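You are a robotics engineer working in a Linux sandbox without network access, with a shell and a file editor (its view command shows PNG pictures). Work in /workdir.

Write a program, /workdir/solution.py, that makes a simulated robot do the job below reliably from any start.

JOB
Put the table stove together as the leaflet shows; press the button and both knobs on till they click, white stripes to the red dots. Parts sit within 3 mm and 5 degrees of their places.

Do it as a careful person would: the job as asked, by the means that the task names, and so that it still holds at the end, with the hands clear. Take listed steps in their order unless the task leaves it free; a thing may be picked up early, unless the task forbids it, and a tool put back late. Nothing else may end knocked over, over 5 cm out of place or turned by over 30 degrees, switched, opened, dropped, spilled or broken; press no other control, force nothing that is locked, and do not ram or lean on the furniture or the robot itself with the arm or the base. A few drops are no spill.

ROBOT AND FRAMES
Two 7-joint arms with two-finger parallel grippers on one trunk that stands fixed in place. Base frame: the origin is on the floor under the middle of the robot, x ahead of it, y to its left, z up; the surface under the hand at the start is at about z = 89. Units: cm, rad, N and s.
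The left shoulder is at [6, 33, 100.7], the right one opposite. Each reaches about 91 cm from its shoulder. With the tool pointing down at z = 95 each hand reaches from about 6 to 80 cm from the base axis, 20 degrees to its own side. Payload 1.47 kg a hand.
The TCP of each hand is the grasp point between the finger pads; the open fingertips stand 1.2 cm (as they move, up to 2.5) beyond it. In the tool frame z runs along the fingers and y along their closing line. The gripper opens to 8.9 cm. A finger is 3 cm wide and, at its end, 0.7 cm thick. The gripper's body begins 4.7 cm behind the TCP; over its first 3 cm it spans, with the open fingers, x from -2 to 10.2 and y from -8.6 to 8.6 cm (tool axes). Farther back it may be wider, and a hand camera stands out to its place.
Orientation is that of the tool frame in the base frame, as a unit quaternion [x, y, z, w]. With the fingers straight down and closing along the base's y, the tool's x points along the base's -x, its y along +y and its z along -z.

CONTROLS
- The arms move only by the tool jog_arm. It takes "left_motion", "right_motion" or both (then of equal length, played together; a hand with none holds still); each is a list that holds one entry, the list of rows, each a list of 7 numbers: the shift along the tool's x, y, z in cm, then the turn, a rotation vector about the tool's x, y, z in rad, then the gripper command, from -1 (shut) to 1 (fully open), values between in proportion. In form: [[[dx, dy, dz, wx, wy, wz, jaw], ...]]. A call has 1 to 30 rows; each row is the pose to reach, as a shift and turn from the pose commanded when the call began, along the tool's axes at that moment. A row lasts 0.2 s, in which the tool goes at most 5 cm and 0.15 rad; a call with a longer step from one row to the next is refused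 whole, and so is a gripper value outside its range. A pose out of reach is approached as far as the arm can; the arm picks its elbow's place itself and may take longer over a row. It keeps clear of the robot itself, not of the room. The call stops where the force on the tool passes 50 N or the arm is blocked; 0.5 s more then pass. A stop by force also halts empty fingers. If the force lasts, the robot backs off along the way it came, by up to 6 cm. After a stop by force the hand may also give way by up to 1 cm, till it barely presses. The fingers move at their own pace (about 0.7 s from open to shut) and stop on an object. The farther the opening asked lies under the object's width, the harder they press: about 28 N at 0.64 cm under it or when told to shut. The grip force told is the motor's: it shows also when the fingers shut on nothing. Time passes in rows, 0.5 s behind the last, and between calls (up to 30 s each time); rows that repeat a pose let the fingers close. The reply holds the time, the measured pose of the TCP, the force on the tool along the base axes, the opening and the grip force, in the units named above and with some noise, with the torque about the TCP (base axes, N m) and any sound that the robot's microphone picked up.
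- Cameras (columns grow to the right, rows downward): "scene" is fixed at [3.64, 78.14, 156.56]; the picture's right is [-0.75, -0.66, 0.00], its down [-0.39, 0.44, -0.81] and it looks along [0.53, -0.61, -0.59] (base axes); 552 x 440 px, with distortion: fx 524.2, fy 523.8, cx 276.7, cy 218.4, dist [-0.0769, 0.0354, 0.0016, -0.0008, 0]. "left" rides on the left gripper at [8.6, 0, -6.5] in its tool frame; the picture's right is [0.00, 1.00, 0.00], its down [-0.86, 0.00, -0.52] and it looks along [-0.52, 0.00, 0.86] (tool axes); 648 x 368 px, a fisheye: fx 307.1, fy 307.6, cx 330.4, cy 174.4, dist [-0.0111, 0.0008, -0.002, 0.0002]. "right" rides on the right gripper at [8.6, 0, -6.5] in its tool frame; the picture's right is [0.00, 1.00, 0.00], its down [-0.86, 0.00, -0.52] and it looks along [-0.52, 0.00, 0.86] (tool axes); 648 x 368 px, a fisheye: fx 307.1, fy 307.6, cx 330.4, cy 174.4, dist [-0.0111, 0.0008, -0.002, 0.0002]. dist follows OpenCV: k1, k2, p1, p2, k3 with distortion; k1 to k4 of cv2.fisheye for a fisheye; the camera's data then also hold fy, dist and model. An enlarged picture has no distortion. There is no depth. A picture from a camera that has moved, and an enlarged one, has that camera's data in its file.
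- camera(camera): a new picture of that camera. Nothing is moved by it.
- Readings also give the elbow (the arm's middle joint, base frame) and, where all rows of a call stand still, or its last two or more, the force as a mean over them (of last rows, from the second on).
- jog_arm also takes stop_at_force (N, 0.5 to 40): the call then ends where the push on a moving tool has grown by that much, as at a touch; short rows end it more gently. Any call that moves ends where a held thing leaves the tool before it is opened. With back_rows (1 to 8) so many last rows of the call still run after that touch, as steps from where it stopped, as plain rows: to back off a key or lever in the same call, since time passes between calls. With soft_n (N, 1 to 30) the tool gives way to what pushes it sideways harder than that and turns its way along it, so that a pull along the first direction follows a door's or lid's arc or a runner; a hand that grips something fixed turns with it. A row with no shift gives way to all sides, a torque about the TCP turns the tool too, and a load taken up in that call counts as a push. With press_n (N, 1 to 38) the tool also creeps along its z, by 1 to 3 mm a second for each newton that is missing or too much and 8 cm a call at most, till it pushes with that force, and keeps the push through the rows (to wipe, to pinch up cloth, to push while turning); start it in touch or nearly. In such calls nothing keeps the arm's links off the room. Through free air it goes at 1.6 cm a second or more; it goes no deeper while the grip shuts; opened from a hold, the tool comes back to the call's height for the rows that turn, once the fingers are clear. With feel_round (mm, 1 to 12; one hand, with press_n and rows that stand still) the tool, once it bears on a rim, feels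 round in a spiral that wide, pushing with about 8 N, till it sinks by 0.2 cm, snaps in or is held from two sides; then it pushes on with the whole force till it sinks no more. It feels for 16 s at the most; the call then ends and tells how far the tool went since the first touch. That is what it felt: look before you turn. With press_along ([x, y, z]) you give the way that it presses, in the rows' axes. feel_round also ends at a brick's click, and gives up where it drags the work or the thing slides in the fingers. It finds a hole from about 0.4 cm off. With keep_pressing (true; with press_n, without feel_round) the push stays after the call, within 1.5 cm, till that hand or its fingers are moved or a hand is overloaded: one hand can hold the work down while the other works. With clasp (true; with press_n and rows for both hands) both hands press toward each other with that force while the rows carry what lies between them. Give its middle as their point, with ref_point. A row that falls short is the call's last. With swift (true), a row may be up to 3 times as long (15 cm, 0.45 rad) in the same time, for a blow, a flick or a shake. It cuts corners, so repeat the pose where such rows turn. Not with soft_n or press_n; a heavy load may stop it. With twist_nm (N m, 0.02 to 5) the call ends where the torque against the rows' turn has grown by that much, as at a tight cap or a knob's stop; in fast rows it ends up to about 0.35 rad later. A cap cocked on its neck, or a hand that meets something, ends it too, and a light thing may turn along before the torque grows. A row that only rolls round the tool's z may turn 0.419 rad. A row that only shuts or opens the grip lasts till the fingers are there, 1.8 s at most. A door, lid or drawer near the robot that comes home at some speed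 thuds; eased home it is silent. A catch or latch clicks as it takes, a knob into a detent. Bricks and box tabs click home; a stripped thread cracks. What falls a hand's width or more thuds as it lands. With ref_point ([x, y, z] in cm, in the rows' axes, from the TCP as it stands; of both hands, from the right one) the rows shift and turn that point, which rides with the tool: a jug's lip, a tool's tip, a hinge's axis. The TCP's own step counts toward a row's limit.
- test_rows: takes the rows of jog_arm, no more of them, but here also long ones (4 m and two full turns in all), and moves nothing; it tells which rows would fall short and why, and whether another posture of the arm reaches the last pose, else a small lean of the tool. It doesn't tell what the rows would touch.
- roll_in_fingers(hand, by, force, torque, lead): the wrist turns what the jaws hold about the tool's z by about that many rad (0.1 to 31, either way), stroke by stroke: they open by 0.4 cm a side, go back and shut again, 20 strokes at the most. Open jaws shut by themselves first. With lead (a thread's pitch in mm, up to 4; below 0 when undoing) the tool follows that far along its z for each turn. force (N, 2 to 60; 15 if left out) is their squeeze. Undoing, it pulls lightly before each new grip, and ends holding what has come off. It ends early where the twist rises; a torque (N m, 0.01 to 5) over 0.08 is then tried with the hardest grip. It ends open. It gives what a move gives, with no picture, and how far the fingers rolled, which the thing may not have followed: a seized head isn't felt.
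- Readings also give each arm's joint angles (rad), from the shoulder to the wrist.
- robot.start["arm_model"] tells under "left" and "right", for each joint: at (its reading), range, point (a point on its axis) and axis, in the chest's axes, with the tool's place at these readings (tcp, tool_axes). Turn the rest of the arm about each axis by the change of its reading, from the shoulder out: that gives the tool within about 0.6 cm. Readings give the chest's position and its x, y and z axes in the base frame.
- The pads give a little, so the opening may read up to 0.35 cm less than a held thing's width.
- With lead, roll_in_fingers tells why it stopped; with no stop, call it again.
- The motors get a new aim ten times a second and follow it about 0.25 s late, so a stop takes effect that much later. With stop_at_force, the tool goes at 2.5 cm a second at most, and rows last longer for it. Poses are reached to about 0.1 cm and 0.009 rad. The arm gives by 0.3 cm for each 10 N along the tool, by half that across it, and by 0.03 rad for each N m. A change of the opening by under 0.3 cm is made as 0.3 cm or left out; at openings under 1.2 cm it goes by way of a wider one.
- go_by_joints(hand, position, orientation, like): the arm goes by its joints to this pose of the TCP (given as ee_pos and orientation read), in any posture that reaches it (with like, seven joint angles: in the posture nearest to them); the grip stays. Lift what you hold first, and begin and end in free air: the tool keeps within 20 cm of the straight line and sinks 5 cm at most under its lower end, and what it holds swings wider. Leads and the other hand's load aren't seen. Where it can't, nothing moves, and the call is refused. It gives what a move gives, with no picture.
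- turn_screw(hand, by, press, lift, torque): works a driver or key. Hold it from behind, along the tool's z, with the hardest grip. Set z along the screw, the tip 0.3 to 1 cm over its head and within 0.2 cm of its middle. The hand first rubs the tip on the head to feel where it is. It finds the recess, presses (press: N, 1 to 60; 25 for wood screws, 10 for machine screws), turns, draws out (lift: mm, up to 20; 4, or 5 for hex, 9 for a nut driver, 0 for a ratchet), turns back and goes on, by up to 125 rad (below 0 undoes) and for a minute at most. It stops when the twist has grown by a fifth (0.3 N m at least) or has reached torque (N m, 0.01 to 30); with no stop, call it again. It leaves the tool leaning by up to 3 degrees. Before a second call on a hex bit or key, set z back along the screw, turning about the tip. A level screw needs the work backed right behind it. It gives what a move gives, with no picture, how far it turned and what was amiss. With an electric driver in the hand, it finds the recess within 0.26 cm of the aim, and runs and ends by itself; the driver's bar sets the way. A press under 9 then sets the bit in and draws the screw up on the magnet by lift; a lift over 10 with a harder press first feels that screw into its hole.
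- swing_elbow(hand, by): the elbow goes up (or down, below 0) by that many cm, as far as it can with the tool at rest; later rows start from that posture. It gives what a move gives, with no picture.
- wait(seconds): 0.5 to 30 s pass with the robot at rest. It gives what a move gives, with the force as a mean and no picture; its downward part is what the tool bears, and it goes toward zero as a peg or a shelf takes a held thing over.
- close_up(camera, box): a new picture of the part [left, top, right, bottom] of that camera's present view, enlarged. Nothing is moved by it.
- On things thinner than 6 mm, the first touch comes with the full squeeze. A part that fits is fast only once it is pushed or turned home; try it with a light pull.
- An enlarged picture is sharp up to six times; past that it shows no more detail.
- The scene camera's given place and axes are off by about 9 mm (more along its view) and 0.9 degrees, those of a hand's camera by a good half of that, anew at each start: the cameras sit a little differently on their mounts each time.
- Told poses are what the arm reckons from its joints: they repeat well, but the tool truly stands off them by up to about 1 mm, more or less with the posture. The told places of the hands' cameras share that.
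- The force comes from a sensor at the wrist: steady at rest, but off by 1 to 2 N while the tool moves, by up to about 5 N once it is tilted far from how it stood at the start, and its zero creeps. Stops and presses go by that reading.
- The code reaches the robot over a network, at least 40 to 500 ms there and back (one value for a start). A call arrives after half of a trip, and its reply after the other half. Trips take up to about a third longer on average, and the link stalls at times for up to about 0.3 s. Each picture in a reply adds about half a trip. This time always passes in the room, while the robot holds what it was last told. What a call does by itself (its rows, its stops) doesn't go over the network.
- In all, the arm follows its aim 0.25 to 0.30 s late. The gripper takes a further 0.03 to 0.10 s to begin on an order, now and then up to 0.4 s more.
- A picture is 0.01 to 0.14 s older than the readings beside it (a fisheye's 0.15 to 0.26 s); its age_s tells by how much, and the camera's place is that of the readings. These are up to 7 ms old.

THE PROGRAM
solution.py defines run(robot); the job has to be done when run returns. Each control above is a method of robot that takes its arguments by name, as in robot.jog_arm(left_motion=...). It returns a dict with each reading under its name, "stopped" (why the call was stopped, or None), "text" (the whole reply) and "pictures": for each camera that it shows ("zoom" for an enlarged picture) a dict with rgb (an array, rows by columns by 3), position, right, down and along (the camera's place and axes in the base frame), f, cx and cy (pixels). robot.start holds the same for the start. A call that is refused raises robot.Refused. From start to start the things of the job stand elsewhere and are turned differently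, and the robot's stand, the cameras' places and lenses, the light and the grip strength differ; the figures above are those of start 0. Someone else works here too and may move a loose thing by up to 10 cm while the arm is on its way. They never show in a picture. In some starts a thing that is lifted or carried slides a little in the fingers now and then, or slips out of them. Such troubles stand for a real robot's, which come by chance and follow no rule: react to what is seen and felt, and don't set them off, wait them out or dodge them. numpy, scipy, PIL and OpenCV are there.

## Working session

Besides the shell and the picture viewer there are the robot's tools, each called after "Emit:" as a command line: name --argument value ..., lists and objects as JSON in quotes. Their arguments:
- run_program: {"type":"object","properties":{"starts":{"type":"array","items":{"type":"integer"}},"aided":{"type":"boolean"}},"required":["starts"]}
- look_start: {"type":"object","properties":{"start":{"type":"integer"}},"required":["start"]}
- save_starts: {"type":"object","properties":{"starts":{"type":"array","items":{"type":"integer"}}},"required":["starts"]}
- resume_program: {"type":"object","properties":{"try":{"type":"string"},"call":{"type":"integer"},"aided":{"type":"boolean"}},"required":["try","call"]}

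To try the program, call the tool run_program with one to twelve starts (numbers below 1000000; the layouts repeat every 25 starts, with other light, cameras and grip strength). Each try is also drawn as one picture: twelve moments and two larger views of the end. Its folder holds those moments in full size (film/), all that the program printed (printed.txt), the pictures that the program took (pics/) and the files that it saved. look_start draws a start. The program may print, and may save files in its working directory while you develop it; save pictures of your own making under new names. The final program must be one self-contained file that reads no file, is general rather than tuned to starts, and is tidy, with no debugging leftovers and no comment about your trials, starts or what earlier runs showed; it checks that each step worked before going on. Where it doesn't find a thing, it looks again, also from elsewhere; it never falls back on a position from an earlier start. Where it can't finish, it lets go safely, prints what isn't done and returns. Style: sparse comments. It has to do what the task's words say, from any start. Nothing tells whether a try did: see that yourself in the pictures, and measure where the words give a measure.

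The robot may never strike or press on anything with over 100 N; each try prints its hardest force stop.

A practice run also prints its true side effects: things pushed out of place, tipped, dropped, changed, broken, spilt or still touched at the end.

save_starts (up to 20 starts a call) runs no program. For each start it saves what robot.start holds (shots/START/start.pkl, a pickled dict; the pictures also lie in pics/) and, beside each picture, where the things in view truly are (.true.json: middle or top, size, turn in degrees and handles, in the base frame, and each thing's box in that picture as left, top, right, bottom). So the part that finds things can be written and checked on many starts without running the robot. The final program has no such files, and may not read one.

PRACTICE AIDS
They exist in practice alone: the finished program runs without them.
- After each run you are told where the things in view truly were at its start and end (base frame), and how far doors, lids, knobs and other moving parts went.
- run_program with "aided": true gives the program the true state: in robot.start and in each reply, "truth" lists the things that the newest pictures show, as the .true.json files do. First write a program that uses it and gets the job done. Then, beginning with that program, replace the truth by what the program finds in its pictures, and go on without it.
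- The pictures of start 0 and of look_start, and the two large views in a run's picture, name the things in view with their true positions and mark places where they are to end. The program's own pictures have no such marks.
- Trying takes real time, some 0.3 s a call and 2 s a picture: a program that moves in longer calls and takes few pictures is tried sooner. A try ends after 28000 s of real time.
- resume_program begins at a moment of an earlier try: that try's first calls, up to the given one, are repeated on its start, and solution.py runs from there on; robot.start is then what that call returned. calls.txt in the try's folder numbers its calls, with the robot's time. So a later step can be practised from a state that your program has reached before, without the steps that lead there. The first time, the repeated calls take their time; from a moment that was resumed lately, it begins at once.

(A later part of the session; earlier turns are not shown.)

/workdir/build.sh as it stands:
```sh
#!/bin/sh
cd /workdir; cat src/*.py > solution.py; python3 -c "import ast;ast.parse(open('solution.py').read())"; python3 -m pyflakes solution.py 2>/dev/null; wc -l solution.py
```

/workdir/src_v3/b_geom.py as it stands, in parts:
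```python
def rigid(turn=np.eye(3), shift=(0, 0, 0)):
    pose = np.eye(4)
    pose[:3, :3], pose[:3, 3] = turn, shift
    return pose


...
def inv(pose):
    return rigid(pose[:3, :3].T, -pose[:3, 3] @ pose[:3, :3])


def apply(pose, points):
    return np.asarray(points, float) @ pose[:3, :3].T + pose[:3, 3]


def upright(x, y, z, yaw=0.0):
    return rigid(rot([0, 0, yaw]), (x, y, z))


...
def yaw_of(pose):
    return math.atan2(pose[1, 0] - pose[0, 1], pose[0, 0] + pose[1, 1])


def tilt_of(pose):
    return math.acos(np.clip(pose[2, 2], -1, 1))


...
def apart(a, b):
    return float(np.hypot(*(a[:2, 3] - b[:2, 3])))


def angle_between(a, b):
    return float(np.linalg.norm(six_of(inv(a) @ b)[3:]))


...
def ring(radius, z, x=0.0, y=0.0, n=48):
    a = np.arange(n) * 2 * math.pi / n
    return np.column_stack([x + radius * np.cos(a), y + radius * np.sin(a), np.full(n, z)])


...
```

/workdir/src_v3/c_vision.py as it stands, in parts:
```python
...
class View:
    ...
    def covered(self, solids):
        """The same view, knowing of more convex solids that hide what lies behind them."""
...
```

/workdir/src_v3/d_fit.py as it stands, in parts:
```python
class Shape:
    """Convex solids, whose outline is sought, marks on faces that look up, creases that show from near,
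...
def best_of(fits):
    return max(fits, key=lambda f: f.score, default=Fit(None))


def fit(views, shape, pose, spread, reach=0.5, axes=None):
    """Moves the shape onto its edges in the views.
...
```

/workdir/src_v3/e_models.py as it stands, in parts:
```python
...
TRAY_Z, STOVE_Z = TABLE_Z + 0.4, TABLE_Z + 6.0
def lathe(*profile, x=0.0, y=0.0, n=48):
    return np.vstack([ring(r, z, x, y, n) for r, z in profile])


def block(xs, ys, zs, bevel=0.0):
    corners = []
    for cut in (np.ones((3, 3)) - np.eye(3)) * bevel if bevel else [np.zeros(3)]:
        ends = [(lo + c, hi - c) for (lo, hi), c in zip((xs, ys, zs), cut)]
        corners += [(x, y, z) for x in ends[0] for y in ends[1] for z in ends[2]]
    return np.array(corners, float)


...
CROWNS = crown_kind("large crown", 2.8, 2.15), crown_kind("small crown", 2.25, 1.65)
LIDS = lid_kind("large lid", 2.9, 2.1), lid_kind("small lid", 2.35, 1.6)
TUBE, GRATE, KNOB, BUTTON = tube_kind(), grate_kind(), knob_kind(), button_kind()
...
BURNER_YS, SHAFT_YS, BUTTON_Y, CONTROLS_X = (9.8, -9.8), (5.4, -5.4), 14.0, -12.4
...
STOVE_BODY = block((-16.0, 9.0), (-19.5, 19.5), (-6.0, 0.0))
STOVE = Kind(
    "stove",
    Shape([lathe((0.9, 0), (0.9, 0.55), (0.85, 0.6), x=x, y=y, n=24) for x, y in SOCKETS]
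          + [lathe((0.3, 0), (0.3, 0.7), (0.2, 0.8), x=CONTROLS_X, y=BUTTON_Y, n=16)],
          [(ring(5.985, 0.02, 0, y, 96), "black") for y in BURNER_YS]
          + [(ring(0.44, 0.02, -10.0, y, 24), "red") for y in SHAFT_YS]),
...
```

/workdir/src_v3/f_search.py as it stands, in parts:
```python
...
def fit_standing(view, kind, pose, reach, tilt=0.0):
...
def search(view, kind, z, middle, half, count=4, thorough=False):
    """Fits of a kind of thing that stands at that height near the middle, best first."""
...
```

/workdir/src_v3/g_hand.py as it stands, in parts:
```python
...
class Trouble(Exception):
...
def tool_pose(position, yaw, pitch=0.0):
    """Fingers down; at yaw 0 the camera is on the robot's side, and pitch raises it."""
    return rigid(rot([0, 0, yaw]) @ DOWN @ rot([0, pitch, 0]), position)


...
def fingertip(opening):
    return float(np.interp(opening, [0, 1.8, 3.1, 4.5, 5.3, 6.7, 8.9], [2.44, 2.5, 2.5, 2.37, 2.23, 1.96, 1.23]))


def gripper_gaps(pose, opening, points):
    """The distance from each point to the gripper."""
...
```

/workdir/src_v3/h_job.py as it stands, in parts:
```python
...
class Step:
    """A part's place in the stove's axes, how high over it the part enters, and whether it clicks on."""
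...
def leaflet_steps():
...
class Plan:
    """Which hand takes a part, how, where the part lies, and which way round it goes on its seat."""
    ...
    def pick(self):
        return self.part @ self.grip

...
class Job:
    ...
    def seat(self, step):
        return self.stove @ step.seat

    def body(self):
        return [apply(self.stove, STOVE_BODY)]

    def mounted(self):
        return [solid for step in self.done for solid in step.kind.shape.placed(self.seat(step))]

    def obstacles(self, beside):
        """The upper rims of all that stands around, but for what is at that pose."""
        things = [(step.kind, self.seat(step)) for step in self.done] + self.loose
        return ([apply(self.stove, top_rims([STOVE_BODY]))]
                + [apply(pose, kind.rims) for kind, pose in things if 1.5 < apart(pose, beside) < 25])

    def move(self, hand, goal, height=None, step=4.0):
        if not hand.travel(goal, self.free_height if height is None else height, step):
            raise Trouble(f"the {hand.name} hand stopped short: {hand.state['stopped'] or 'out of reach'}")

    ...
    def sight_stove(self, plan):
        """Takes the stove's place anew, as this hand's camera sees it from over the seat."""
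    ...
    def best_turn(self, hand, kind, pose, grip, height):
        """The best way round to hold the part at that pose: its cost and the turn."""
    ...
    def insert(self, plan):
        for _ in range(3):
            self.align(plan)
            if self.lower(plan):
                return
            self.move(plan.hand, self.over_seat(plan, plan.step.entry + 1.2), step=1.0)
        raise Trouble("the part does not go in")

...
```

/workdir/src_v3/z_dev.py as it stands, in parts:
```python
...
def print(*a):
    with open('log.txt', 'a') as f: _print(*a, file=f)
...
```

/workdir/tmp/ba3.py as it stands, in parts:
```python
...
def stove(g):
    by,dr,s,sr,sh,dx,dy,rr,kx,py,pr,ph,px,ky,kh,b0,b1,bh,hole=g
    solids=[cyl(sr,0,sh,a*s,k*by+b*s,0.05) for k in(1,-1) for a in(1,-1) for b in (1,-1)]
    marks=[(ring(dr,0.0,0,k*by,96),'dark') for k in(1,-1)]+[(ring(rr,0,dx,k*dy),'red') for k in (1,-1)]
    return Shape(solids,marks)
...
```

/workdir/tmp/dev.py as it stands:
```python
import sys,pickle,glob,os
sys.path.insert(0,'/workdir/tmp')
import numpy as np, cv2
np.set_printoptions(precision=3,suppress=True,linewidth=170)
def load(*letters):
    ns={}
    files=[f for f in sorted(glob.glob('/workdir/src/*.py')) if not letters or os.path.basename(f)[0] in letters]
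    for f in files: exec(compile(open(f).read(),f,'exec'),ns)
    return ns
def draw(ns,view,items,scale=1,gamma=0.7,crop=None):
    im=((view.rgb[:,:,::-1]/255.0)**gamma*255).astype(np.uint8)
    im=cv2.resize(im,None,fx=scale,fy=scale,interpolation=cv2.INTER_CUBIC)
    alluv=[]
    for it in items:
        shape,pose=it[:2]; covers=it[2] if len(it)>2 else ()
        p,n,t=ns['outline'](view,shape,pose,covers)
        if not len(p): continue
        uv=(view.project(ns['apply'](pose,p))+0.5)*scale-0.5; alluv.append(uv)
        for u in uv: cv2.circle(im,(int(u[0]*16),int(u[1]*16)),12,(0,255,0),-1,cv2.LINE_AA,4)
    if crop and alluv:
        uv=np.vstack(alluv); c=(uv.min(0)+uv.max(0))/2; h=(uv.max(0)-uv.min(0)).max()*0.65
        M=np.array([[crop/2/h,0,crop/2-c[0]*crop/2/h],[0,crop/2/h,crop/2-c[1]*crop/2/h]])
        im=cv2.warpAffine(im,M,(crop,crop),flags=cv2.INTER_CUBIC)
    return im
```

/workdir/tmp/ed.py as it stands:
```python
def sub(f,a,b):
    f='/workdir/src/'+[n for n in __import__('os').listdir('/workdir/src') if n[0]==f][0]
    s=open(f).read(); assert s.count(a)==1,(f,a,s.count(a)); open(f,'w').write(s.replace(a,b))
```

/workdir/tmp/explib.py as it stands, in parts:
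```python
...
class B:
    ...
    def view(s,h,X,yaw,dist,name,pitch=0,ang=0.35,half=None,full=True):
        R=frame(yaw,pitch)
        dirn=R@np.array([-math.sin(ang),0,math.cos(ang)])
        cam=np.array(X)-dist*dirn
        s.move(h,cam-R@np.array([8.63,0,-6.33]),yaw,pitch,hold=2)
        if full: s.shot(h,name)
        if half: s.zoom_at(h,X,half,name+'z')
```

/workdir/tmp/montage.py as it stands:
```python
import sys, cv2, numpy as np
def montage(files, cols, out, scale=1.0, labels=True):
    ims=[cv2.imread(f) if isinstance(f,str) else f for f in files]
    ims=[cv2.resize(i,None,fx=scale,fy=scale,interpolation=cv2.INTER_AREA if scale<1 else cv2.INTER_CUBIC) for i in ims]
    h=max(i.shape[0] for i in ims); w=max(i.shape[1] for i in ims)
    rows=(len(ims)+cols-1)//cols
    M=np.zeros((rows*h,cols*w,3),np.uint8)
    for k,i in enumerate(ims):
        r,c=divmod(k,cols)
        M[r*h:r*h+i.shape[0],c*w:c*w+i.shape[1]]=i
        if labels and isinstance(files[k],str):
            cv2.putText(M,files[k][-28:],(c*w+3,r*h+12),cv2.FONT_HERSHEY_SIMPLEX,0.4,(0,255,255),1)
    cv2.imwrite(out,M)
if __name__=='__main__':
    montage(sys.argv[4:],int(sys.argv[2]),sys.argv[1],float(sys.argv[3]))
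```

```bash
cd /workdir/tmp && cat > e5.py <<'E'
from ed import sub
sub('e','''STOVE_BODY = block((-16.0, 9.0), (-19.5, 19.5), (-6.0, 0.0))
''','''STOVE_BODY = block((-16.0, 9.0), (-19.5, 19.5), (-6.0, 0.0))
RED_DOTS = [(ring(0.44, 0.02, -10.0, y, 24), "red") for y in SHAFT_YS]
''')
sub('e','''          [(ring(5.985, 0.02, 0, y, 96), "black") for y in BURNER_YS]
          + [(ring(0.44, 0.02, -10.0, y, 24), "red") for y in SHAFT_YS]),
''','''          [(ring(5.985, 0.02, 0, y, 96), "black") for y in BURNER_YS] + RED_DOTS),
''')
sub('e','''    0, 0, period=2 * math.pi)
''','''    0, 0, period=2 * math.pi)
# What tells the stove's front from its back: the burners' unlike bosses, and the red dots.
STOVE_FACING = Shape([lathe((r, 0), (r, 1.1), (r - 0.1, 1.2), y=y) for r, y in zip((2.1, 1.6), BURNER_YS)],
                     RED_DOTS, tone="white")
''')
sub('b','''def shifted(pose''','''def turned_about(pose):
    return pose @ upright(0, 0, 0, math.pi)


def shifted(pose''')
sub('f','''def solid_share(''','''def stove_facing(view, pose):
    return max(pose, turned_about(pose), key=lambda p: fit([view], STOVE_FACING, p, [0.05] * 3 + [0] * 3, 0.1).score)


def solid_share(''')
sub('f','''        if kind is STOVE and pose[0, 0] < 0:
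            pose = pose @ upright(0, 0, 0, math.pi)
''','''        if kind is STOVE:
            pose = stove_facing(view, fit_standing(view, kind, pose, 0.6).pose)
''')
sub('h','''    """A part's place in the stove's axes, how high over it the part enters, and whether it clicks on."""

    def __init__(self, kind, side, place, entry=0.0, clicks=False):
        self.kind, self.side, self.seat, self.entry, self.clicks = kind, side, upright(*place), entry, clicks
        self.name = f"{kind.name} on the {'left' if place[1] > 0 else 'right'}"
''','''    """A part's place in the stove's axes, how high over it the part enters, whether it clicks on,
    and the side on which it is sought first (0: that of its seat)."""

    def __init__(self, kind, place, entry=0.0, clicks=False, tray=0):
        self.kind, self.seat, self.entry, self.clicks, self.tray = kind, upright(*place), entry, clicks, tray
        self.name = f"{kind.name} on the stove's {'left' if place[1] > 0 else 'right'}"
''')
sub('h','''    burners = list(zip((1, -1), BURNER_YS, CROWNS, LIDS))
''','')
sub('h','''    return ([Step(TUBE, side, (0, y, 0), 1.2) for side, y, _, _ in burners]
            + [Step(crown, side, (0, y, 0), 1.2) for side, y, crown, _ in burners]
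            + [Step(lid, side, (0, y, 2.4), 0.6) for side, y, _, lid in burners]
            + [Step(GRATE, side, (0, y, 0), 0.6) for side, y, _, _ in burners]
            + [Step(KNOB, side, (knob_x, y, 0), 0.8, clicks=True) for side, y in zip((1, -1), SHAFT_YS)]
            + [Step(BUTTON, -1, (CONTROLS_X, BUTTON_Y, 0), 0.8, clicks=True)])
''','''    return ([Step(TUBE, (0, y, 0), 1.2) for y in BURNER_YS]
            + [Step(crown, (0, y, 0), 1.2, tray=side) for crown, y, side in zip(CROWNS, BURNER_YS, (1, -1))]
            + [Step(lid, (0, y, 2.4), 0.6, tray=side) for lid, y, side in zip(LIDS, BURNER_YS, (1, -1))]
            + [Step(GRATE, (0, y, 0), 0.6) for y in BURNER_YS]
            + [Step(KNOB, (knob_x, y, 0), 0.8, clicks=True) for y in SHAFT_YS]
            + [Step(BUTTON, (CONTROLS_X, BUTTON_Y, 0), 0.8, clicks=True, tray=-1)])
''')
sub('h','''def over_stove(pose):
    return bool(np.all((pose[:2, 3] > STOVE_BODY[:, :2].min(0)) & (pose[:2, 3] < STOVE_BODY[:, :2].max(0))))


''','''def thumbs(kind):
    """Poses, in the part's axes, in which the shut fingers touch its top: flat, or leaning on their low corner."""
    return [tool_pose((0, 0, kind.height), math.pi, pitch) @ rigid(shift=(1.3 * bool(pitch), 0, -fingertip(0)))
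            for pitch in (0, 0.2, 0.4, 0.6, 0.8)]


''')
sub('h','''    # Where to look for parts: spots in the stove's axes, as on its left side, and the wrist's turn.''','''    # Where to look for parts: spots ahead and to the side of the stove's middle, and the wrist's turn.''')
sub('h','''    LOOKOUTS = (-5, 33.5, -1.5), (-12, 33.5, 0.0), (-19, 12, -1.5), (-3, 8, -1.5), (-5, 33.5, 1.5), (-3, 8, 0.8)''',
'''    LOOKOUTS = (-1.5, 33.5, -1.5), (-8.5, 33.5, 0.0), (-15.5, 12, -1.5), (0, 8, -1.5), (-1.5, 33.5, 1.5), (0, 8, 0.8)''')
sub('h','''    # A free spot on the stove's top that both hands reach.
    RELAY = -12.0, -13.5, 0.0
''','''    # Bare spots on the stove's top where one hand may put a part down for the other.
    RELAYS = (-12.4, -13.5, 0.0), (0.0, 0.0, 0.0)
''')
sub('h','''    def carry_height(self, step, start):
        """As low as will clear what is on; from off the stove, the controls pass in front of the burners."""
        passed = [s for s in self.done if s.clicks or not step.clicks or over_stove(inv(self.stove) @ start)]
''','''    @property
    def middle(self):
        return apply(self.stove, STOVE_BODY[:, :2].mean(0).tolist() + [0])

    @property
    def faces_robot(self):
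        return self.stove[0, 0] > 0.9

    def over_stove(self, pose, margin=0.0):
        place, corners = (inv(self.stove) @ pose)[:2, 3], STOVE_BODY[:, :2]
        return bool(np.all((place > corners.min(0) - margin) & (place < corners.max(0) + margin)))

    def carry_height(self, step, start):
        """As low as will clear what is on; where they can, the controls pass in front of the burners."""
        in_front = step.clicks and self.faces_robot and not self.over_stove(start)
        passed = [s for s in self.done if s.clicks or not in_front]
''')
sub('h','''            spot = apply(self.stove, (x, hand.side * y, 0))
''','''            spot = self.stove[:3, 3] + (x, hand.side * y, 0)
''')
sub('h','''            raise Trouble(f"the {hand.name} camera does not see the stove well")
''','''            raise Trouble(f"the {hand.name} camera does not see the stove well")
        self.stove = upright(*self.stove[:3, 3], yaw_of(best_of(found for _, found in seen).pose))
''')
sub('h','''        self.stove = upright(*found.pose[:2, 3], self.top, yaw_of(found.pose))
        return False''','''        pose = min(found.pose, turned_about(found.pose), key=lambda way: angle_between(way, self.stove))
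        self.stove = upright(*pose[:2, 3], self.top, yaw_of(pose))
        return False''')
sub('h','''        spots = [(x, side * y, turn) for side in (step.side, -step.side) for x, y, turn in self.LOOKOUTS]
        if self.last_seen is not None:
            spots.insert(0, (*(inv(self.stove) @ self.last_seen)[:2, 3], -1.5))
''','''        first = step.tray or math.copysign(1, self.seat(step)[1, 3] - self.middle[1])
        spots = [(x, side * y, turn) for side in (first, -first) for x, y, turn in self.LOOKOUTS]
        if self.last_seen is not None:
            spots.insert(0, (*(self.last_seen[:2, 3] - self.middle[:2]), -1.5))
''')
sub('h','''        spot = self.stove @ upright(x, y, TRAY_Z - STOVE_Z)
''','''        spot = upright(*(self.middle + (x, y, TRAY_Z - STOVE_Z)))
''')
sub('h','''                local = inv(self.stove) @ found.pose
''','''                ahead = found.pose[0, 3] - self.middle[0]
''')
sub('h','''if over_stove(local) or local[0, 3] < -29 or (kind is not GRATE and local[0, 3] > 15):''','''if self.over_stove(found.pose) or ahead < -27 or (kind is not GRATE and ahead > 18):''')
sub('h','''            view, middle = view.covered(self.mounted()), apply(self.stove, (-3.5, 0, 0))
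''','''            view, half = view.covered(self.mounted()), np.ptp(self.body()[0], axis=0) / 2
''')
sub('h','''search(view, step.kind, z, middle, (14, 20), 6)''','''search(view, step.kind, z, self.middle, half, 6)''')
sub('h','''    def examine(self, step, pose):
        """Looks closely at a part, from above it and from where it will be taken. Gives a plan or None."""
        kind, views = step.kind, []
        goals = [step] if kind is GRATE else [step, Step(kind, -1, self.RELAY)]

        def plan_for(hands):
            return next(filter(None, (self.plan(goal, pose, hands) for goal in goals)), None)
''','''    def goals(self, step):
        """The step itself, then the free spots from which its part could be taken on to the seat."""
        yield step
        for relay in (Step(step.kind, place) for place in self.RELAYS if step.kind is not GRATE):
            spot = self.seat(relay)
            if all(apart(spot, self.seat(s)) > s.kind.radius + step.kind.radius + 0.5 for s in self.done):
                if self.plan(step, spot, self.hands.values()):
                    yield relay

    def examine(self, step, pose):
        """Looks closely at a part, from above it and from where it will be taken. Gives a plan or None."""
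        kind, views = step.kind, []

        def plan_for(hands):
            return next(filter(None, (self.plan(goal, pose, hands) for goal in self.goals(step))), None)
''')
sub('h','''self.mounted() if over_stove(inv(self.stove) @ pose) else''','''self.mounted() if self.over_stove(pose) else''')
sub('h','''        return plan.pick[2, 3] + 6 if abs((inv(self.stove) @ plan.part)[1, 3]) > 24 else self.free_height''',
'''        return self.free_height if self.over_stove(plan.part, 4.5) else plan.pick[2, 3] + 6''')
sub('h','''        behind = (inv(self.seat(plan.step)) @ plan.carried)[0, 3]
        if behind > (0.5 if plan.step.clicks else 3):
            self.move(hand, shifted(lifted, *self.stove[:2, 0] * -behind), lifted[2, 3], 2.5)
''','''        away = self.stove[:2, 0] if self.faces_robot else np.array([1.0, 0.0])
        behind = (plan.carried - self.seat(plan.step))[:2, 3] @ away
        if behind > (0.5 if plan.step.clicks else 3):
            self.move(hand, shifted(lifted, *away * -behind), lifted[2, 3], 2.5)
''')
sub('h','''        seat, touch = self.seat(step), tool_pose((0, 0, step.kind.height + fingertip(0)), math.pi)
        ways = [(*self.best_turn(hand, BUTTON, seat, touch, self.free_height), hand) for hand in self.hands.values()]
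        _, turn, hand = min(ways, key=lambda way: way[0])
        if turn is None:
            return False
''','''        seat = self.seat(step)
        ways = [(*self.best_turn(hand, BUTTON, seat, touch, self.free_height), touch, hand)
                for touch in thumbs(step.kind) for hand in self.hands.values()]
        _, turn, touch, hand = min(ways, key=lambda way: way[0] + 3 * (math.pi - tilt_of(way[2])))
        if turn is None:
            return False
''')
E
python3 e5.py && cd .. && ./build.sh && cd tmp && cat > mc.py <<'E'
from off import *
import sys
from types import SimpleNamespace as NS
from multiprocessing import Pool
start=pickle.load(open('/workdir/shots/0/start.pkl','rb'))
LEAN=float(sys.argv[2]) if len(sys.argv)>2 else None
if LEAN: KNOB.lean=BUTTON.lean=LEAN
def one(a):
    X,Y,yaw=a
    job=Job(NS(start=start))
    job.stove=upright(X,Y,95,yaw)@upright(2.3,0,0)
    parts={'tube':[(-10,39),(-11,-28)],'large crown':[(-3,38)],'small crown':[(-4,-29)],'large lid':[(-2,29)],'small lid':[(-3,-38)],'grate':[(15,34),(15,-35)],'knob':[(-11,28),(-11,-39)],'button':[(-11,-33)]}
    out=[]
    for step in list(job.todo):
        ps=parts[step.kind.name]
        side=np.sign(job.seat(step)[1,3]-job.middle[1])
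        p=max(ps,key=lambda p:p[1]*side); ps.remove(p)
        pose=upright(X+p[0],Y+p[1],89.4,0.4 if step.kind is GRATE else 0)
        s=''
        for k in range(2):
            plan=next(filter(None,(job.plan(g,pose,job.hands.values()) for g in job.goals(step))),None)
            if plan is None: s+='NONE'; break
            tool=job.seat(plan.step)@plan.turn@plan.grip
            gap=gripper_gaps(tool,plan.kind.width+1.4,np.vstack(job.obstacles(job.seat(plan.step)))).min()
            s+=f"{plan.hand.name[0].upper()}{(np.pi-tilt_of(plan.grip))*100:.0f}"+(f'({gap:.1f})' if gap<0.8 else '')
            if plan.step is step: break
            s+='>'; pose=job.seat(plan.step)
        out.append(s); job.done.append(step)
    return f'{X} {Y:3d} '+' '.join(f'{s:9s}' for s in out)
if __name__=='__main__':
    yaw=np.radians(float(sys.argv[1]))
    print('       '+' '.join(f'{s.kind.name[:9]:9s}' for s in leaflet_steps()))
    with Pool(2) as p:
        for l in p.imap(one,[(X,Y,yaw) for X in (54,60,64,68) for Y in (-7,4,15)]): print(l)
E
time python3 mc.py 180 0.8; python3 mc.py 0
```

```text
1378 solution.py
       tube      tube      large cro small cro large lid small lid grate     grate     knob      knob      button   
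54  -7 R0        L0        L15       R0        L15       R0        R0        L0        NONE      NONE      R0       
54   4 R0        L0        L0        R5        L0        R5        R0        L0        NONE      NONE      R0       
54  15 R0        L0        L0        R35       L0        R35       R0        L0        NONE      NONE      R15      
60  -7 R0        L0        L30       R0        L30       R0        R10       L10       NONE      NONE      R5       
60   4 R0        L0        L5        R20       L5        R20       R5        L10       NONE      NONE      R15      
60  15 R5        L0        L0        L20       L0        L45       R10       L15       NONE      NONE      R35      
64  -7 R0        L0        L40       R10       L40       R10       R30       L30       NONE      NONE      R20      
64   4 R0        L0        L15       R35       L15       R35       R20       L25       NONE      NONE      R30      
64  15 R15       L0        L0        L30       L0        R35>L0    R25       L30       NONE      NONE      L40      
68  -7 R0        L10       L30>R5    R20       L30>R5    R20       R45       L45       NONE      NONE      R35      
68   4 R10       L0        L25       R45       L25       R45       R35       L40       NONE      NONE      R45      
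68  15 R25       L0        L10       L40       L10       R45>L0    R40       L40       NONE      NONE      R60(0.2) 
       tube      tube      large cro small cro large lid small lid grate     grate     knob      knob      button   
54  -7 L0        R0        L0        R0        L0        R0        L0        R0        L0        R0        R0       
54   4 L0        R0        L0        R0        L0        R0        L0        R0        L0        R0        R0       
54  15 L0        R0        L0        R0        L0        R0        L0        R0        L0        R0        R35      
60  -7 L0        R0        L0        R0        L0        R0        L10       R15       L0        R0        R0       
60   4 L0        R0        L0        R0        L0        R0        L10       R10       L0        R0        R15      
60  15 L0        R15       L0        R15       L0        R15       L10       R15       L0        R0        R45      
64  -7 L15       R0        L15       R0        L15       R0        L25       R30       L0        R0        R0       
64   4 L0        R10       L0        R10       L0        R10       L20       R25       L0        R0        R25      
64  15 L0        R30       L0        R30       L0        R30       L25       R25       L0        R0        L20      
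68  -7 L25       R10       L25       R10       L25       R10       L40       R45       L0        R0        R10      
68   4 L15       R20       L15       R20       L15       R20       L35       R40       L0        R0        R30      
68  15 L5        R40       L5        R40       L5        R40       L40       R40       L0        R15       L30      
real	0m5.673s
user	0m10.141s
sys	0m0.107s
```

```bash
cd /workdir/tmp && cat > e6.py <<'E'
from ed import sub
sub('h','''    def __init__(self, step, hand, grip, part, turn):
        self.step, self.kind, self.hand, self.grip, self.part, self.turn = step, step.kind, hand, grip, part, turn
        self.held = None
''','''    def __init__(self, step, hand, grip, part, turn, cost):
        self.step, self.kind, self.hand, self.grip, self.part, self.turn = step, step.kind, hand, grip, part, turn
        self.cost, self.held = cost, None
''')
sub('h','''        """As low as will clear what is on; where they can, the controls pass in front of the burners."""
        in_front = step.clicks and self.faces_robot and not self.over_stove(start)
        passed = [s for s in self.done if s.clicks or not in_front]
''','''        """As low as will clear what is on; where they can, the controls pass in front of the burners."""
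        around = (step.clicks and self.faces_robot) or not self.over_stove(self.seat(step))
        passed = [s for s in self.done if s.clicks or not around or self.over_stove(start)]
''')
sub('h','''        kind, best = step.kind, (math.inf, None)
        for hand in hands:
''','''        kind, best, least = step.kind, None, math.inf
        for hand in hands:
''')
sub('h','''if own < best[0] else ():''','''if own < least else ():''')
sub('h','''                    if own + cost + more < best[0]:
                        best = own + cost + more, Plan(step, hand, grip, pose @ turn, seat_turn)
        return best[1]
''','''                    if own + cost + more < least:
                        least = own + cost + more
                        best = Plan(step, hand, grip, pose @ turn, seat_turn, least)
        return best
''')
sub('h','''    def goals(self, step):
        """The step itself, then the free spots from which its part could be taken on to the seat."""
        yield step
        for relay in (Step(step.kind, place) for place in self.RELAYS if step.kind is not GRATE):
            spot = self.seat(relay)
            if all(apart(spot, self.seat(s)) > s.kind.radius + step.kind.radius + 0.5 for s in self.done):
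                if self.plan(step, spot, self.hands.values()):
                    yield relay
''','''    def plan_in_two(self, step, pose, hands):
        """The first of two moves: to where the other hand reaches the part, or round where it lies."""
        kind, local, ways = step.kind, inv(self.stove) @ pose, []
        places = [place for place in self.RELAYS if kind is not GRATE and
                  all(apart(upright(*place), s.seat) > s.kind.radius + kind.radius + 0.5 for s in self.done)]
        if kind is KNOB:
            places += [(*local[:3, 3], yaw_of(local) + turn) for turn in (-2.0, -1.6, -1.2, 1.2, 1.6, 2.0)]
        for halt in (Step(kind, place) for place in places):
            first, second = self.plan(halt, pose, hands), self.plan(step, self.seat(halt), self.hands.values())
            if first and second:
                ways.append((first.cost + second.cost, first))
        return min(ways, key=lambda way: way[0])[1] if ways else None
''')
sub('h','''            return next(filter(None, (self.plan(goal, pose, hands) for goal in self.goals(step))), None)
''','''            return self.plan(step, pose, hands) or self.plan_in_two(step, pose, hands)
''')
sub('h','''            steady = self.sight_stove(plan)
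''','''            steady = not self.over_stove(self.seat(plan.step)) or self.sight_stove(plan)
''')
E
python3 e6.py && cd .. && ./build.sh && cd tmp && sed -i 's/plan=next(filter.*/plan=job.plan(step,pose,job.hands.values()) or job.plan_in_two(step,pose,job.hands.values())/; s/{s:9s}/{s:12s}/; s/\[:9\]:9s/[:9]:12s/' mc.py && time python3 mc.py 180 0.8; python3 mc.py 90 0.8;  python3 mc.py -90 0.8
```

```text
1383 solution.py
       tube         tube         large cro    small cro    large lid    small lid    grate        grate        knob         knob         button      
54  -7 R0           L0           L15          R0           L15          R0           R0           L0           R0>R0        L0>L20       R0          
54   4 R0           L0           L0           R5           L0           R5           R0           L0           R0>R10       L0>L0        R0          
54  15 R0           L0           L0           R35          L0           R35          R0           L0           R0>R40       L0>L5        R15         
60  -7 R0           L0           L30          R0           L30          R0           R10          L10          R0>R15       L0>L40       R5          
60   4 R0           L0           L5           R20          L5           R20          R5           L10          R0>R30       L0>L20       R15         
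60  15 R5           L0           L0           L20          L0           L45          R10          L15          R0>L30       L0>L10       R35         
64  -7 R0           L0           L40          R10          L40          R10          R30          L30          R0>R30       L0>L50       R20         
64   4 R0           L0           L15          R35          L15          R35          R20          L25          R0>R45       L0>L35       R30         
64  15 R15          L0           L0           L30          L0           R35>L0       R25          L30          R0>L40       L0>L20       L40         
68  -7 R0           L10          L30>R5       R20          L30>R5       R20          R45          L45          R0>R45       L0>L65(0.0)  R35         
68   4 R10          L0           L25          R45          L25          R45          R35          L40          R0>R60(0.1)  L0>L45       R45         
68  15 R25          L0           L10          L40          L10          R45>L0       R40          L40          R0>L50       L0>L35       R60(0.2)    
       tube         tube         large cro    small cro    large lid    small lid    grate        grate        knob         knob         button      
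54  -7 L0           R5           L0           R5           L0           R5           L0           R0           R0           R10          R0          
54   4 L0           R25          L0           R25          L0           R25          L0           R15          R0           L0>L15       R0          
54  15 L0           L0           L0           L5           L0           R45          L0           R50          R0           L0           R0          
60  -7 L0           R20          L0           R20          L0           R20          L10          R15          R0           R30          R0          
60   4 L0           R40          L0           R40          L0           R40          L10          R35          R0           L0>L50       R0          
60  15 L0           L10          L0           L20          L0           L45          L10          NONE         R0           L0>L20       R0          
64  -7 L0           R35          L0           R35          L0           R35          L25          R30          R0           R45          R0          
64   4 L0           L35          L0           R25>L35      L0           R25>L35      L20          R50          R0           L0>R60       R0          
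64  15 L0           L20          L0           L30          L0           R45>L20      L25          NONE         R10          L0>L50       R0          
68  -7 L5           NONE         L5           NONE         L5           NONE         L40          R45          R0           NONE         R0          
68   4 L0           L45          L0           R35>L45      L0           R35>L45      L35          R65          R0           NONE         R0          
68  15 L0           L35          L0           L40          L0           NONE         L40          NONE         R30          NONE         R0          
       tube         tube         large cro    small cro    large lid    small lid    grate        grate        knob         knob         button      
54  -7 R0           L0           L30          R5           L30          R5           R0           L0           L0           R0>R0        R35         
54   4 R15          L0           L10          R0           L10          R0           R5           L0           L0           R0>R0        L30         
54  15 R35          L0           L0           R0           L0           R0           R35          L0           L0           L30          L0          
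60  -7 R15          L0           L45          R0           L45          R0           R10          L10          L25          R0>R0        L80         
60   4 R30          L0           L25          R0           L25          R0           R25          L10          L0           R0>R20       L40         
60  15 L10          L0           L15          R0           L15          R0           R50          L15          L0           L45          L25         
64  -7 R30          L5           L0>R30       R0           L0>R30       R0           R30          L30          L55          R0           R60(0.2)    
64   4 R45          L0           L40          R0           L40          R0           R35          L25          L30          R0>R40       L50         
64  15 L25          L0           L25          R10          L25          R10          R65          L30          L5           L60          L40         
68  -7 R40          L15          L0>R45       R0           L0>R45       R0           R45          L45          NONE         R0>R25       R75(0.0)    
68   4 NONE         L0           NONE         R0           NONE         R0           R50          L40          NONE         R0>R55(0.7)  L60         
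68  15 L40          L0           L40          R20          L40          R20          NONE         L40          NONE         L70          L55         
real	0m10.402s
user	0m18.743s
sys	0m0.142s
```

```bash
cd /workdir/tmp && python3 - <<'E'
from ed import sub
sub('e','period=2 * math.pi, lean=0.3, push=38)','period=2 * math.pi, lean=0.65, push=38)')
E
cd .. && ./build.sh
```

```text
1383 solution.py
```

Emit:
run_program --starts '[15,40]' --aided true

```text
start 15: the program ran to its end; ended at 720 s after 437 calls; force stops 0; side effects: none; picture: runs/025_start15/film.png
truly, at the start (base frame, cm): table stove middle [60.4, -0.6, 92.6], turned 83.0 degrees; brass mixing tube middle [49.8, 37.6, 90.5], turned -86.0 degrees; large burner crown middle [57.3, 37.5, 90.9], turned -86.0 degrees; large burner lid middle [57.4, 29.5, 90.1], turned -55.0 degrees; stove grate middle [73.5, 35.5, 91.8], turned 70.0 degrees; brass mixing tube middle [52.3, -28.2, 90.5], turned -111.0 degrees; small burner crown middle [57.1, -29.5, 90.9], turned -90.0 degrees; small burner lid middle [57.1, -39.1, 90.1], turned -90.0 degrees; stove grate middle [70.3, -37.8, 92.0], turned -98.0 degrees; stove knob middle [50.6, 26.6, 90.6], turned -86.0 degrees; stove knob middle [49.6, -39.8, 90.6], turned -90.0 degrees; igniter button middle [49.6, -34.0, 90.1], turned -90.0 degrees; grey stove parts tray middle [63.7, 33.1, 89.5], turned -86.0 degrees
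truly, at the end (base frame, cm): table stove middle [60.4, -0.6, 92.6], turned 83.0 degrees; large burner crown middle [57.0, -10.0, 96.5], turned -48.0 degrees; large burner lid middle [57.0, -10.0, 98.1], turned -93.0 degrees; stove grate middle [59.3, 9.4, 97.6], turned 83.0 degrees; small burner crown middle [59.3, 9.4, 96.5], turned -52.0 degrees; small burner lid middle [59.3, 9.4, 98.1], turned -21.0 degrees; stove grate middle [56.9, -10.1, 97.6], turned -97.0 degrees; stove knob middle [71.1, 3.6, 96.2], turned 83.0 degrees; stove knob middle [69.8, -7.1, 96.2], turned 83.0 degrees; igniter button middle [68.8, -15.7, 95.8], turned -82.0 degrees; white stove parts tray middle [63.1, -34.4, 89.5], turned -90.0 degrees; grey stove parts tray middle [63.7, 33.1, 89.5], turned -86.0 degrees; window handle middle [35.6, -69.9, 142.7], turned to 0.0 degrees (shut 0.0, open 90.0)
truly, parts that move: window handle turns from 0 (shut) to 90 (open) degrees: 0 at the start, 0 to 0 on the way, 0 at the end

start 40: the program ran to its end; ended at 700 s after 420 calls; force stops 0; side effects: none; picture: runs/025_start40/film.png
truly, at the start (base frame, cm): table stove middle [60.4, -0.6, 92.6], turned 83.0 degrees; brass mixing tube middle [49.8, 37.6, 90.5], turned -86.0 degrees; large burner crown middle [57.3, 37.5, 90.9], turned -86.0 degrees; large burner lid middle [57.4, 29.5, 90.1], turned -55.0 degrees; stove grate middle [73.5, 35.5, 91.8], turned 70.0 degrees; brass mixing tube middle [52.3, -28.2, 90.5], turned -111.0 degrees; small burner crown middle [57.1, -29.5, 90.9], turned -90.0 degrees; small burner lid middle [57.1, -39.1, 90.1], turned -90.0 degrees; stove grate middle [70.3, -37.8, 92.0], turned -98.0 degrees; stove knob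 middle [50.6, 26.6, 90.6], turned -86.0 degrees; stove knob middle [49.6, -39.8, 90.6], turned -90.0 degrees; igniter button middle [49.6, -34.0, 90.1], turned -90.0 degrees; white stove parts tray middle [63.1, -34.4, 89.5], turned -90.0 degrees
truly, at the end (base frame, cm): table stove middle [60.4, -0.6, 92.6], turned 83.0 degrees; large burner crown middle [56.9, -10.0, 96.5], turned -165.0 degrees; large burner lid middle [57.0, -10.1, 98.1], turned -61.0 degrees; stove grate middle [59.3, 9.5, 97.6], turned 83.0 degrees; small burner crown middle [59.3, 9.4, 96.5], turned -51.0 degrees; small burner lid middle [59.3, 9.4, 98.1], turned -19.0 degrees; stove grate middle [57.1, -10.1, 97.6], turned -97.0 degrees; stove knob middle [71.1, 3.6, 96.2], turned 84.0 degrees; stove knob middle [69.8, -7.1, 96.2], turned 83.0 degrees; igniter button middle [68.8, -15.7, 95.8], turned -74.0 degrees; white stove parts tray middle [63.1, -34.4, 89.5], turned -90.0 degrees; grey stove parts tray middle [63.7, 33.1, 89.5], turned -86.0 degrees
```

```bash
cd /workdir && python3 tmp/brief.py runs/025_*; sed -n '/STEP knob/,$p' runs/025_start15/log.txt | cut -c1-200
```

```text
== runs/025_start15

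tube on the stove's left call 37: s e0.9 e0.96 E0.97 G(gap1.65) L0.015 C0.74 
tube on the stove's right call 64: s e0.93 e0.0 s e0.92 e0.96 E0.98 G(gap1.25) L0.025 C0.85 
large crown on the stove's left call 101: s e0.78 e0.78 E0.96 G(gap0.98) L0.057 C0.8 
small crown on the stove's right call 125: s e0.73 e0.7 E0.91 G(gap2.4) L0.051 C0.74 
large lid on the stove's left call 154: s e0.88 e0.9 E0.91 G(gap1.49) {168 jog_arm ['stopped in row 7 (left hand): the held thing left the tool; the commanded pose is now the measur} <[57.5, 29.8, 90.1] -56.0 0> <[57.1, -39.1, 90.1] -90.0 0> {large lid on the stove's left: the left hand stopped short: stopped in row 7 (left hand): the held thing left } s e0.87 e0.82 E0.87 G(gap3.4) L-0.015 C0.91 
small lid on the stove's right call 202: s e0.88 e0.94 E0.94 G(gap2.53) L-0.014 C0.73 
grate on the stove's left call 230: s e1.0 e1.0 E1.0 G(gap11.24) L0.036 C0.88 
grate on the stove's right call 260: s e1.0 e0.99 E0.7 G(gap13.73) L0.021 C0.9 
knob on the stove's left call 290: s e0.85 e0.94 E0.97 G(gap2.34) L-0.016 s e0.87 e0.89 E0.98 G(gap2.79) L0.173 {338 jog_arm ['heard: snap']} {pull 0.01 [-0.8  0.5  0. ]} C0.89 
knob on the stove's right call 345: s e0.9 e0.86 E0.98 G(gap1.17) L-0.008 s e0.98 e0.88 E0.97 G(gap3.73) L0.21 {392 jog_arm ['heard: snap']} {pull 0.0 [-2.  -0.2 -1.2]} C0.9 
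button on the stove's left call 399: s e0.76 e0.87 E0.84 G(gap8.66) L0.114 {428 jog_arm ['heard: snap']} {pull 0.0 [-0.5  0.1 -1. ]} C0.91 {All parts are on.} {END calls 437 cpu 37.2 elbow 26.4}
== runs/025_start40

tube on the stove's left call 38: s e0.87 e0.96 E0.96 G(gap1.51) L-0.014 C0.76 
tube on the stove's right call 68: s e0.95 e0.97 E0.99 G(gap3.33) L0.026 C0.86 
large crown on the stove's left call 95: s e0.72 e0.67 E0.9 G(gap1.57) L-0.023 C0.8 
small crown on the stove's right call 121: s e0.79 e0.64 E0.89 G(gap2.61) L0.063 C0.73 
large lid on the stove's left call 149: s e0.8 e0.91 E0.9 G(gap1.49) L0.005 C0.89 
small lid on the stove's right call 175: s e0.77 e0.94 E0.92 G(gap2.56) L-0.006 C0.43 C0.75 
grate on the stove's left call 206: s e0.99 e0.99 E0.84 G(gap11.21) L-0.01 C0.88 
grate on the stove's right call 236: s e1.0 e0.99 E0.93 G(gap13.85) L0.021 C0.89 
knob on the stove's left call 263: s e0.84 e0.88 E0.95 G(gap2.37) L0.024 s e0.85 e0.84 E0.96 G(gap2.84) L0.15 {311 jog_arm ['heard: snap']} {pull 0.01 [-0.6  1.  -0.4]} C0.91 
knob on the stove's right call 318: s e0.89 e0.85 E0.95 G(gap1.39) L0.02 s e0.95 e0.85 E0.97 G(gap3.99) L0.093 {364 jog_arm ['heard: snap']} {pull 0.01 [-0.3 -0.3  0.2]} C0.92 
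button on the stove's left call 371: s e0.81 e0.0 s e0.86 e0.87 E0.9 G(gap2.2) L0.152 {411 jog_arm ['heard: snap']} {pull 0.0 [-0.5  0.4 -0.5]} C0.85 {All parts are on.} {END calls 420 cpu 36.0 elbow 25.5}
STEP knob on the stove's left call 290 t 468.3
 survey 1.00(49.6,-39.8,89.3)
 examine 0.85 [ 49.61 -39.79  89.37]
 examine 0.94 [ 49.62 -39.8   89.38]
 examined 0.97 [ 49.609 -39.793  89.364   0.      0.     -0.002] TRUE d=[-0.009 -0.007  0.031] yaw 0.0 tilt 0
 gripped right w 1.2 F 25.7 turn 0.15 lean 0.00 gap 2.34
 held 0.97 0.97 [-0.018 -0.    -0.021 -0.     0.001 -0.   ] w 1.2 TRUE d=[-0.027  0.033  0.029] yaw 0.0 tilt 0
 held 0.94 0.94 [ 0.003 -0.     0.003 -0.     0.001 -0.   ] w 1.2 TRUE d=[-0.002  0.063  0.077] yaw -69.0 tilt 0
 lowered [-0.014 -0.023 -0.016] F [-0.4  0.2  3.3] w 1.2
 survey 1.00(49.3,-39.9,89.3)
 examine 0.87 [ 49.29 -39.93  89.41]
 examine 0.89 [ 49.25 -39.92  89.44]
 examined 0.98 [ 49.278 -39.94   89.401   0.      0.     -1.218] TRUE d=[ 0.022  0.04  -0.006] yaw -69.0 tilt 0
 gripped right w 1.2 F 25.8 turn 2.09 lean 0.20 gap 2.79
 held 0.9 0.9 [-0.01   0.028 -0.     0.     0.008  0.   ] w 1.2 TRUE d=[0.033 0.027 0.014] yaw -70.0 tilt 0
 held 1.03 1.03 [ 0.002  0.003  0.018 -0.     0.005  0.   ] w 1.2 TRUE d=[ 0.003 -0.059  0.02 ] yaw 173.0 tilt 0
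 stove 0.73 0.21 [-0.039 -0.241  0.02  -0.001 -0.     0.002]
 lowered [0.008 0.04  0.173] F [-0.5  0.2  4.6] w 1.2
     338 jog_arm ['heard: snap']
     340 jog_arm ['TOUCH']
  pull 0.01 [-0.8  0.5  0. ]
 check 0.89 [ 0.001 -0.011  0.067  0.003 -0.003  0.007] TRUE d=[-0.073  0.065  0.004] yaw 173.0 tilt 0
STEP knob on the stove's right call 345 t 563.4
 survey 0.88(50.7,26.5,89.3)
 examine 0.9 [50.72 26.48 89.42]
 examine 0.86 [50.75 26.5  89.45]
 examined 0.98 [50.724 26.49  89.407  0.     0.     0.067] TRUE d=[-0.124  0.11  -0.012] yaw 4.0 tilt 0
 gripped left w 1.2 F 25.9 turn 0.21 lean 0.00 gap 1.17
 held 0.98 0.98 [-0.046 -0.065 -0.016 -0.001  0.003 -0.004] w 1.2 TRUE d=[-0.089  0.146 -0.046] yaw 4.0 tilt 0
 held 0.9 0.9 [ 0.004  0.005  0.006 -0.001  0.001  0.   ] w 1.2 TRUE d=[-0.042  0.045 -0.034] yaw 73.0 tilt 0
 lowered [ 0.074 -0.014 -0.008] F [0.2 0.5 3.1] w 1.2
 survey 1.00(50.9,26.4,89.3)
 examine 0.98 [50.83 26.38 89.4 ]
 examine 0.88 [50.82 26.36 89.47]
 examined 0.97 [50.83  26.379 89.423  0.     0.     1.285] TRUE d=[-0.13   0.121 -0.028] yaw 73.0 tilt 0
 gripped left w 1.2 F 26.1 turn -1.71 lean 0.30 gap 3.73
 held 1.03 1.03 [ 0.024  0.006  0.003 -0.002 -0.006 -0.001] w 1.2 TRUE d=[-0.083  0.158 -0.059] yaw 74.0 tilt 1
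 held 1.01 1.01 [-0.002  0.006  0.013 -0.002 -0.001  0.002] w 1.2 TRUE d=[-0.127  0.175 -0.055] yaw 173.0 tilt 1
 stove 0.94 0.09 [-0.045  0.129  0.009  0.    -0.    -0.001]
     390 jog_arm ['TOUCH']
 lowered [-0.027 -0.003  0.21 ] F [ 0.4 -0.3  0.6] w 1.2
     392 jog_arm ['heard: snap']
     394 jog_arm ['TOUCH']
  pull 0.0 [-2.  -0.2 -1.2]
 check 0.9 [ 0.059  0.009  0.079 -0.001 -0.001 -0.013] TRUE d=[-0.102  0.177 -0.005] yaw 173.0 tilt 0
STEP button on the stove's left call 399 t 658.1
 survey 1.00(49.6,-33.9,89.3)
 examine 0.76 [ 49.61 -34.    89.37]
 examine 0.87 [ 49.64 -33.99  89.39]
 examined 0.84 [ 49.607 -33.991  89.345   0.      0.      0.   ] TRUE d=[-0.007 -0.009  0.005] yaw 0.0 tilt 0
 gripped right w 1.8 F 25.4 turn 0.02 lean 0.05 gap 8.66
 held 1.01 1.01 [ 0.011 -0.015  0.057  0.005 -0.    -0.   ] w 1.8 TRUE d=[-0.006 -0.026 -0.006] yaw 0.0 tilt 0
 held 1.03 1.03 [ 0.011  0.002  0.005  0.001 -0.005 -0.   ] w 1.8 TRUE d=[-0.096  0.001 -0.018] yaw 8.0 tilt 0
 stove 0.93 0.17 [-0.042 -0.137 -0.014  0.     0.     0.001]
 lowered [ 0.08  -0.007  0.114] F [-0.4  0.2  4.5] w 1.8
     428 jog_arm ['heard: snap']
     430 jog_arm ['TOUCH']
  pull 0.0 [-0.5  0.1 -1. ]
 check 0.91 [-0.048 -0.007  0.034  0.001  0.001  0.   ] TRUE d=[-0.045 -0.005  0.065] yaw 8.0 tilt 0
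All parts are on.
END calls 437 cpu 37.2 elbow 26.4
```

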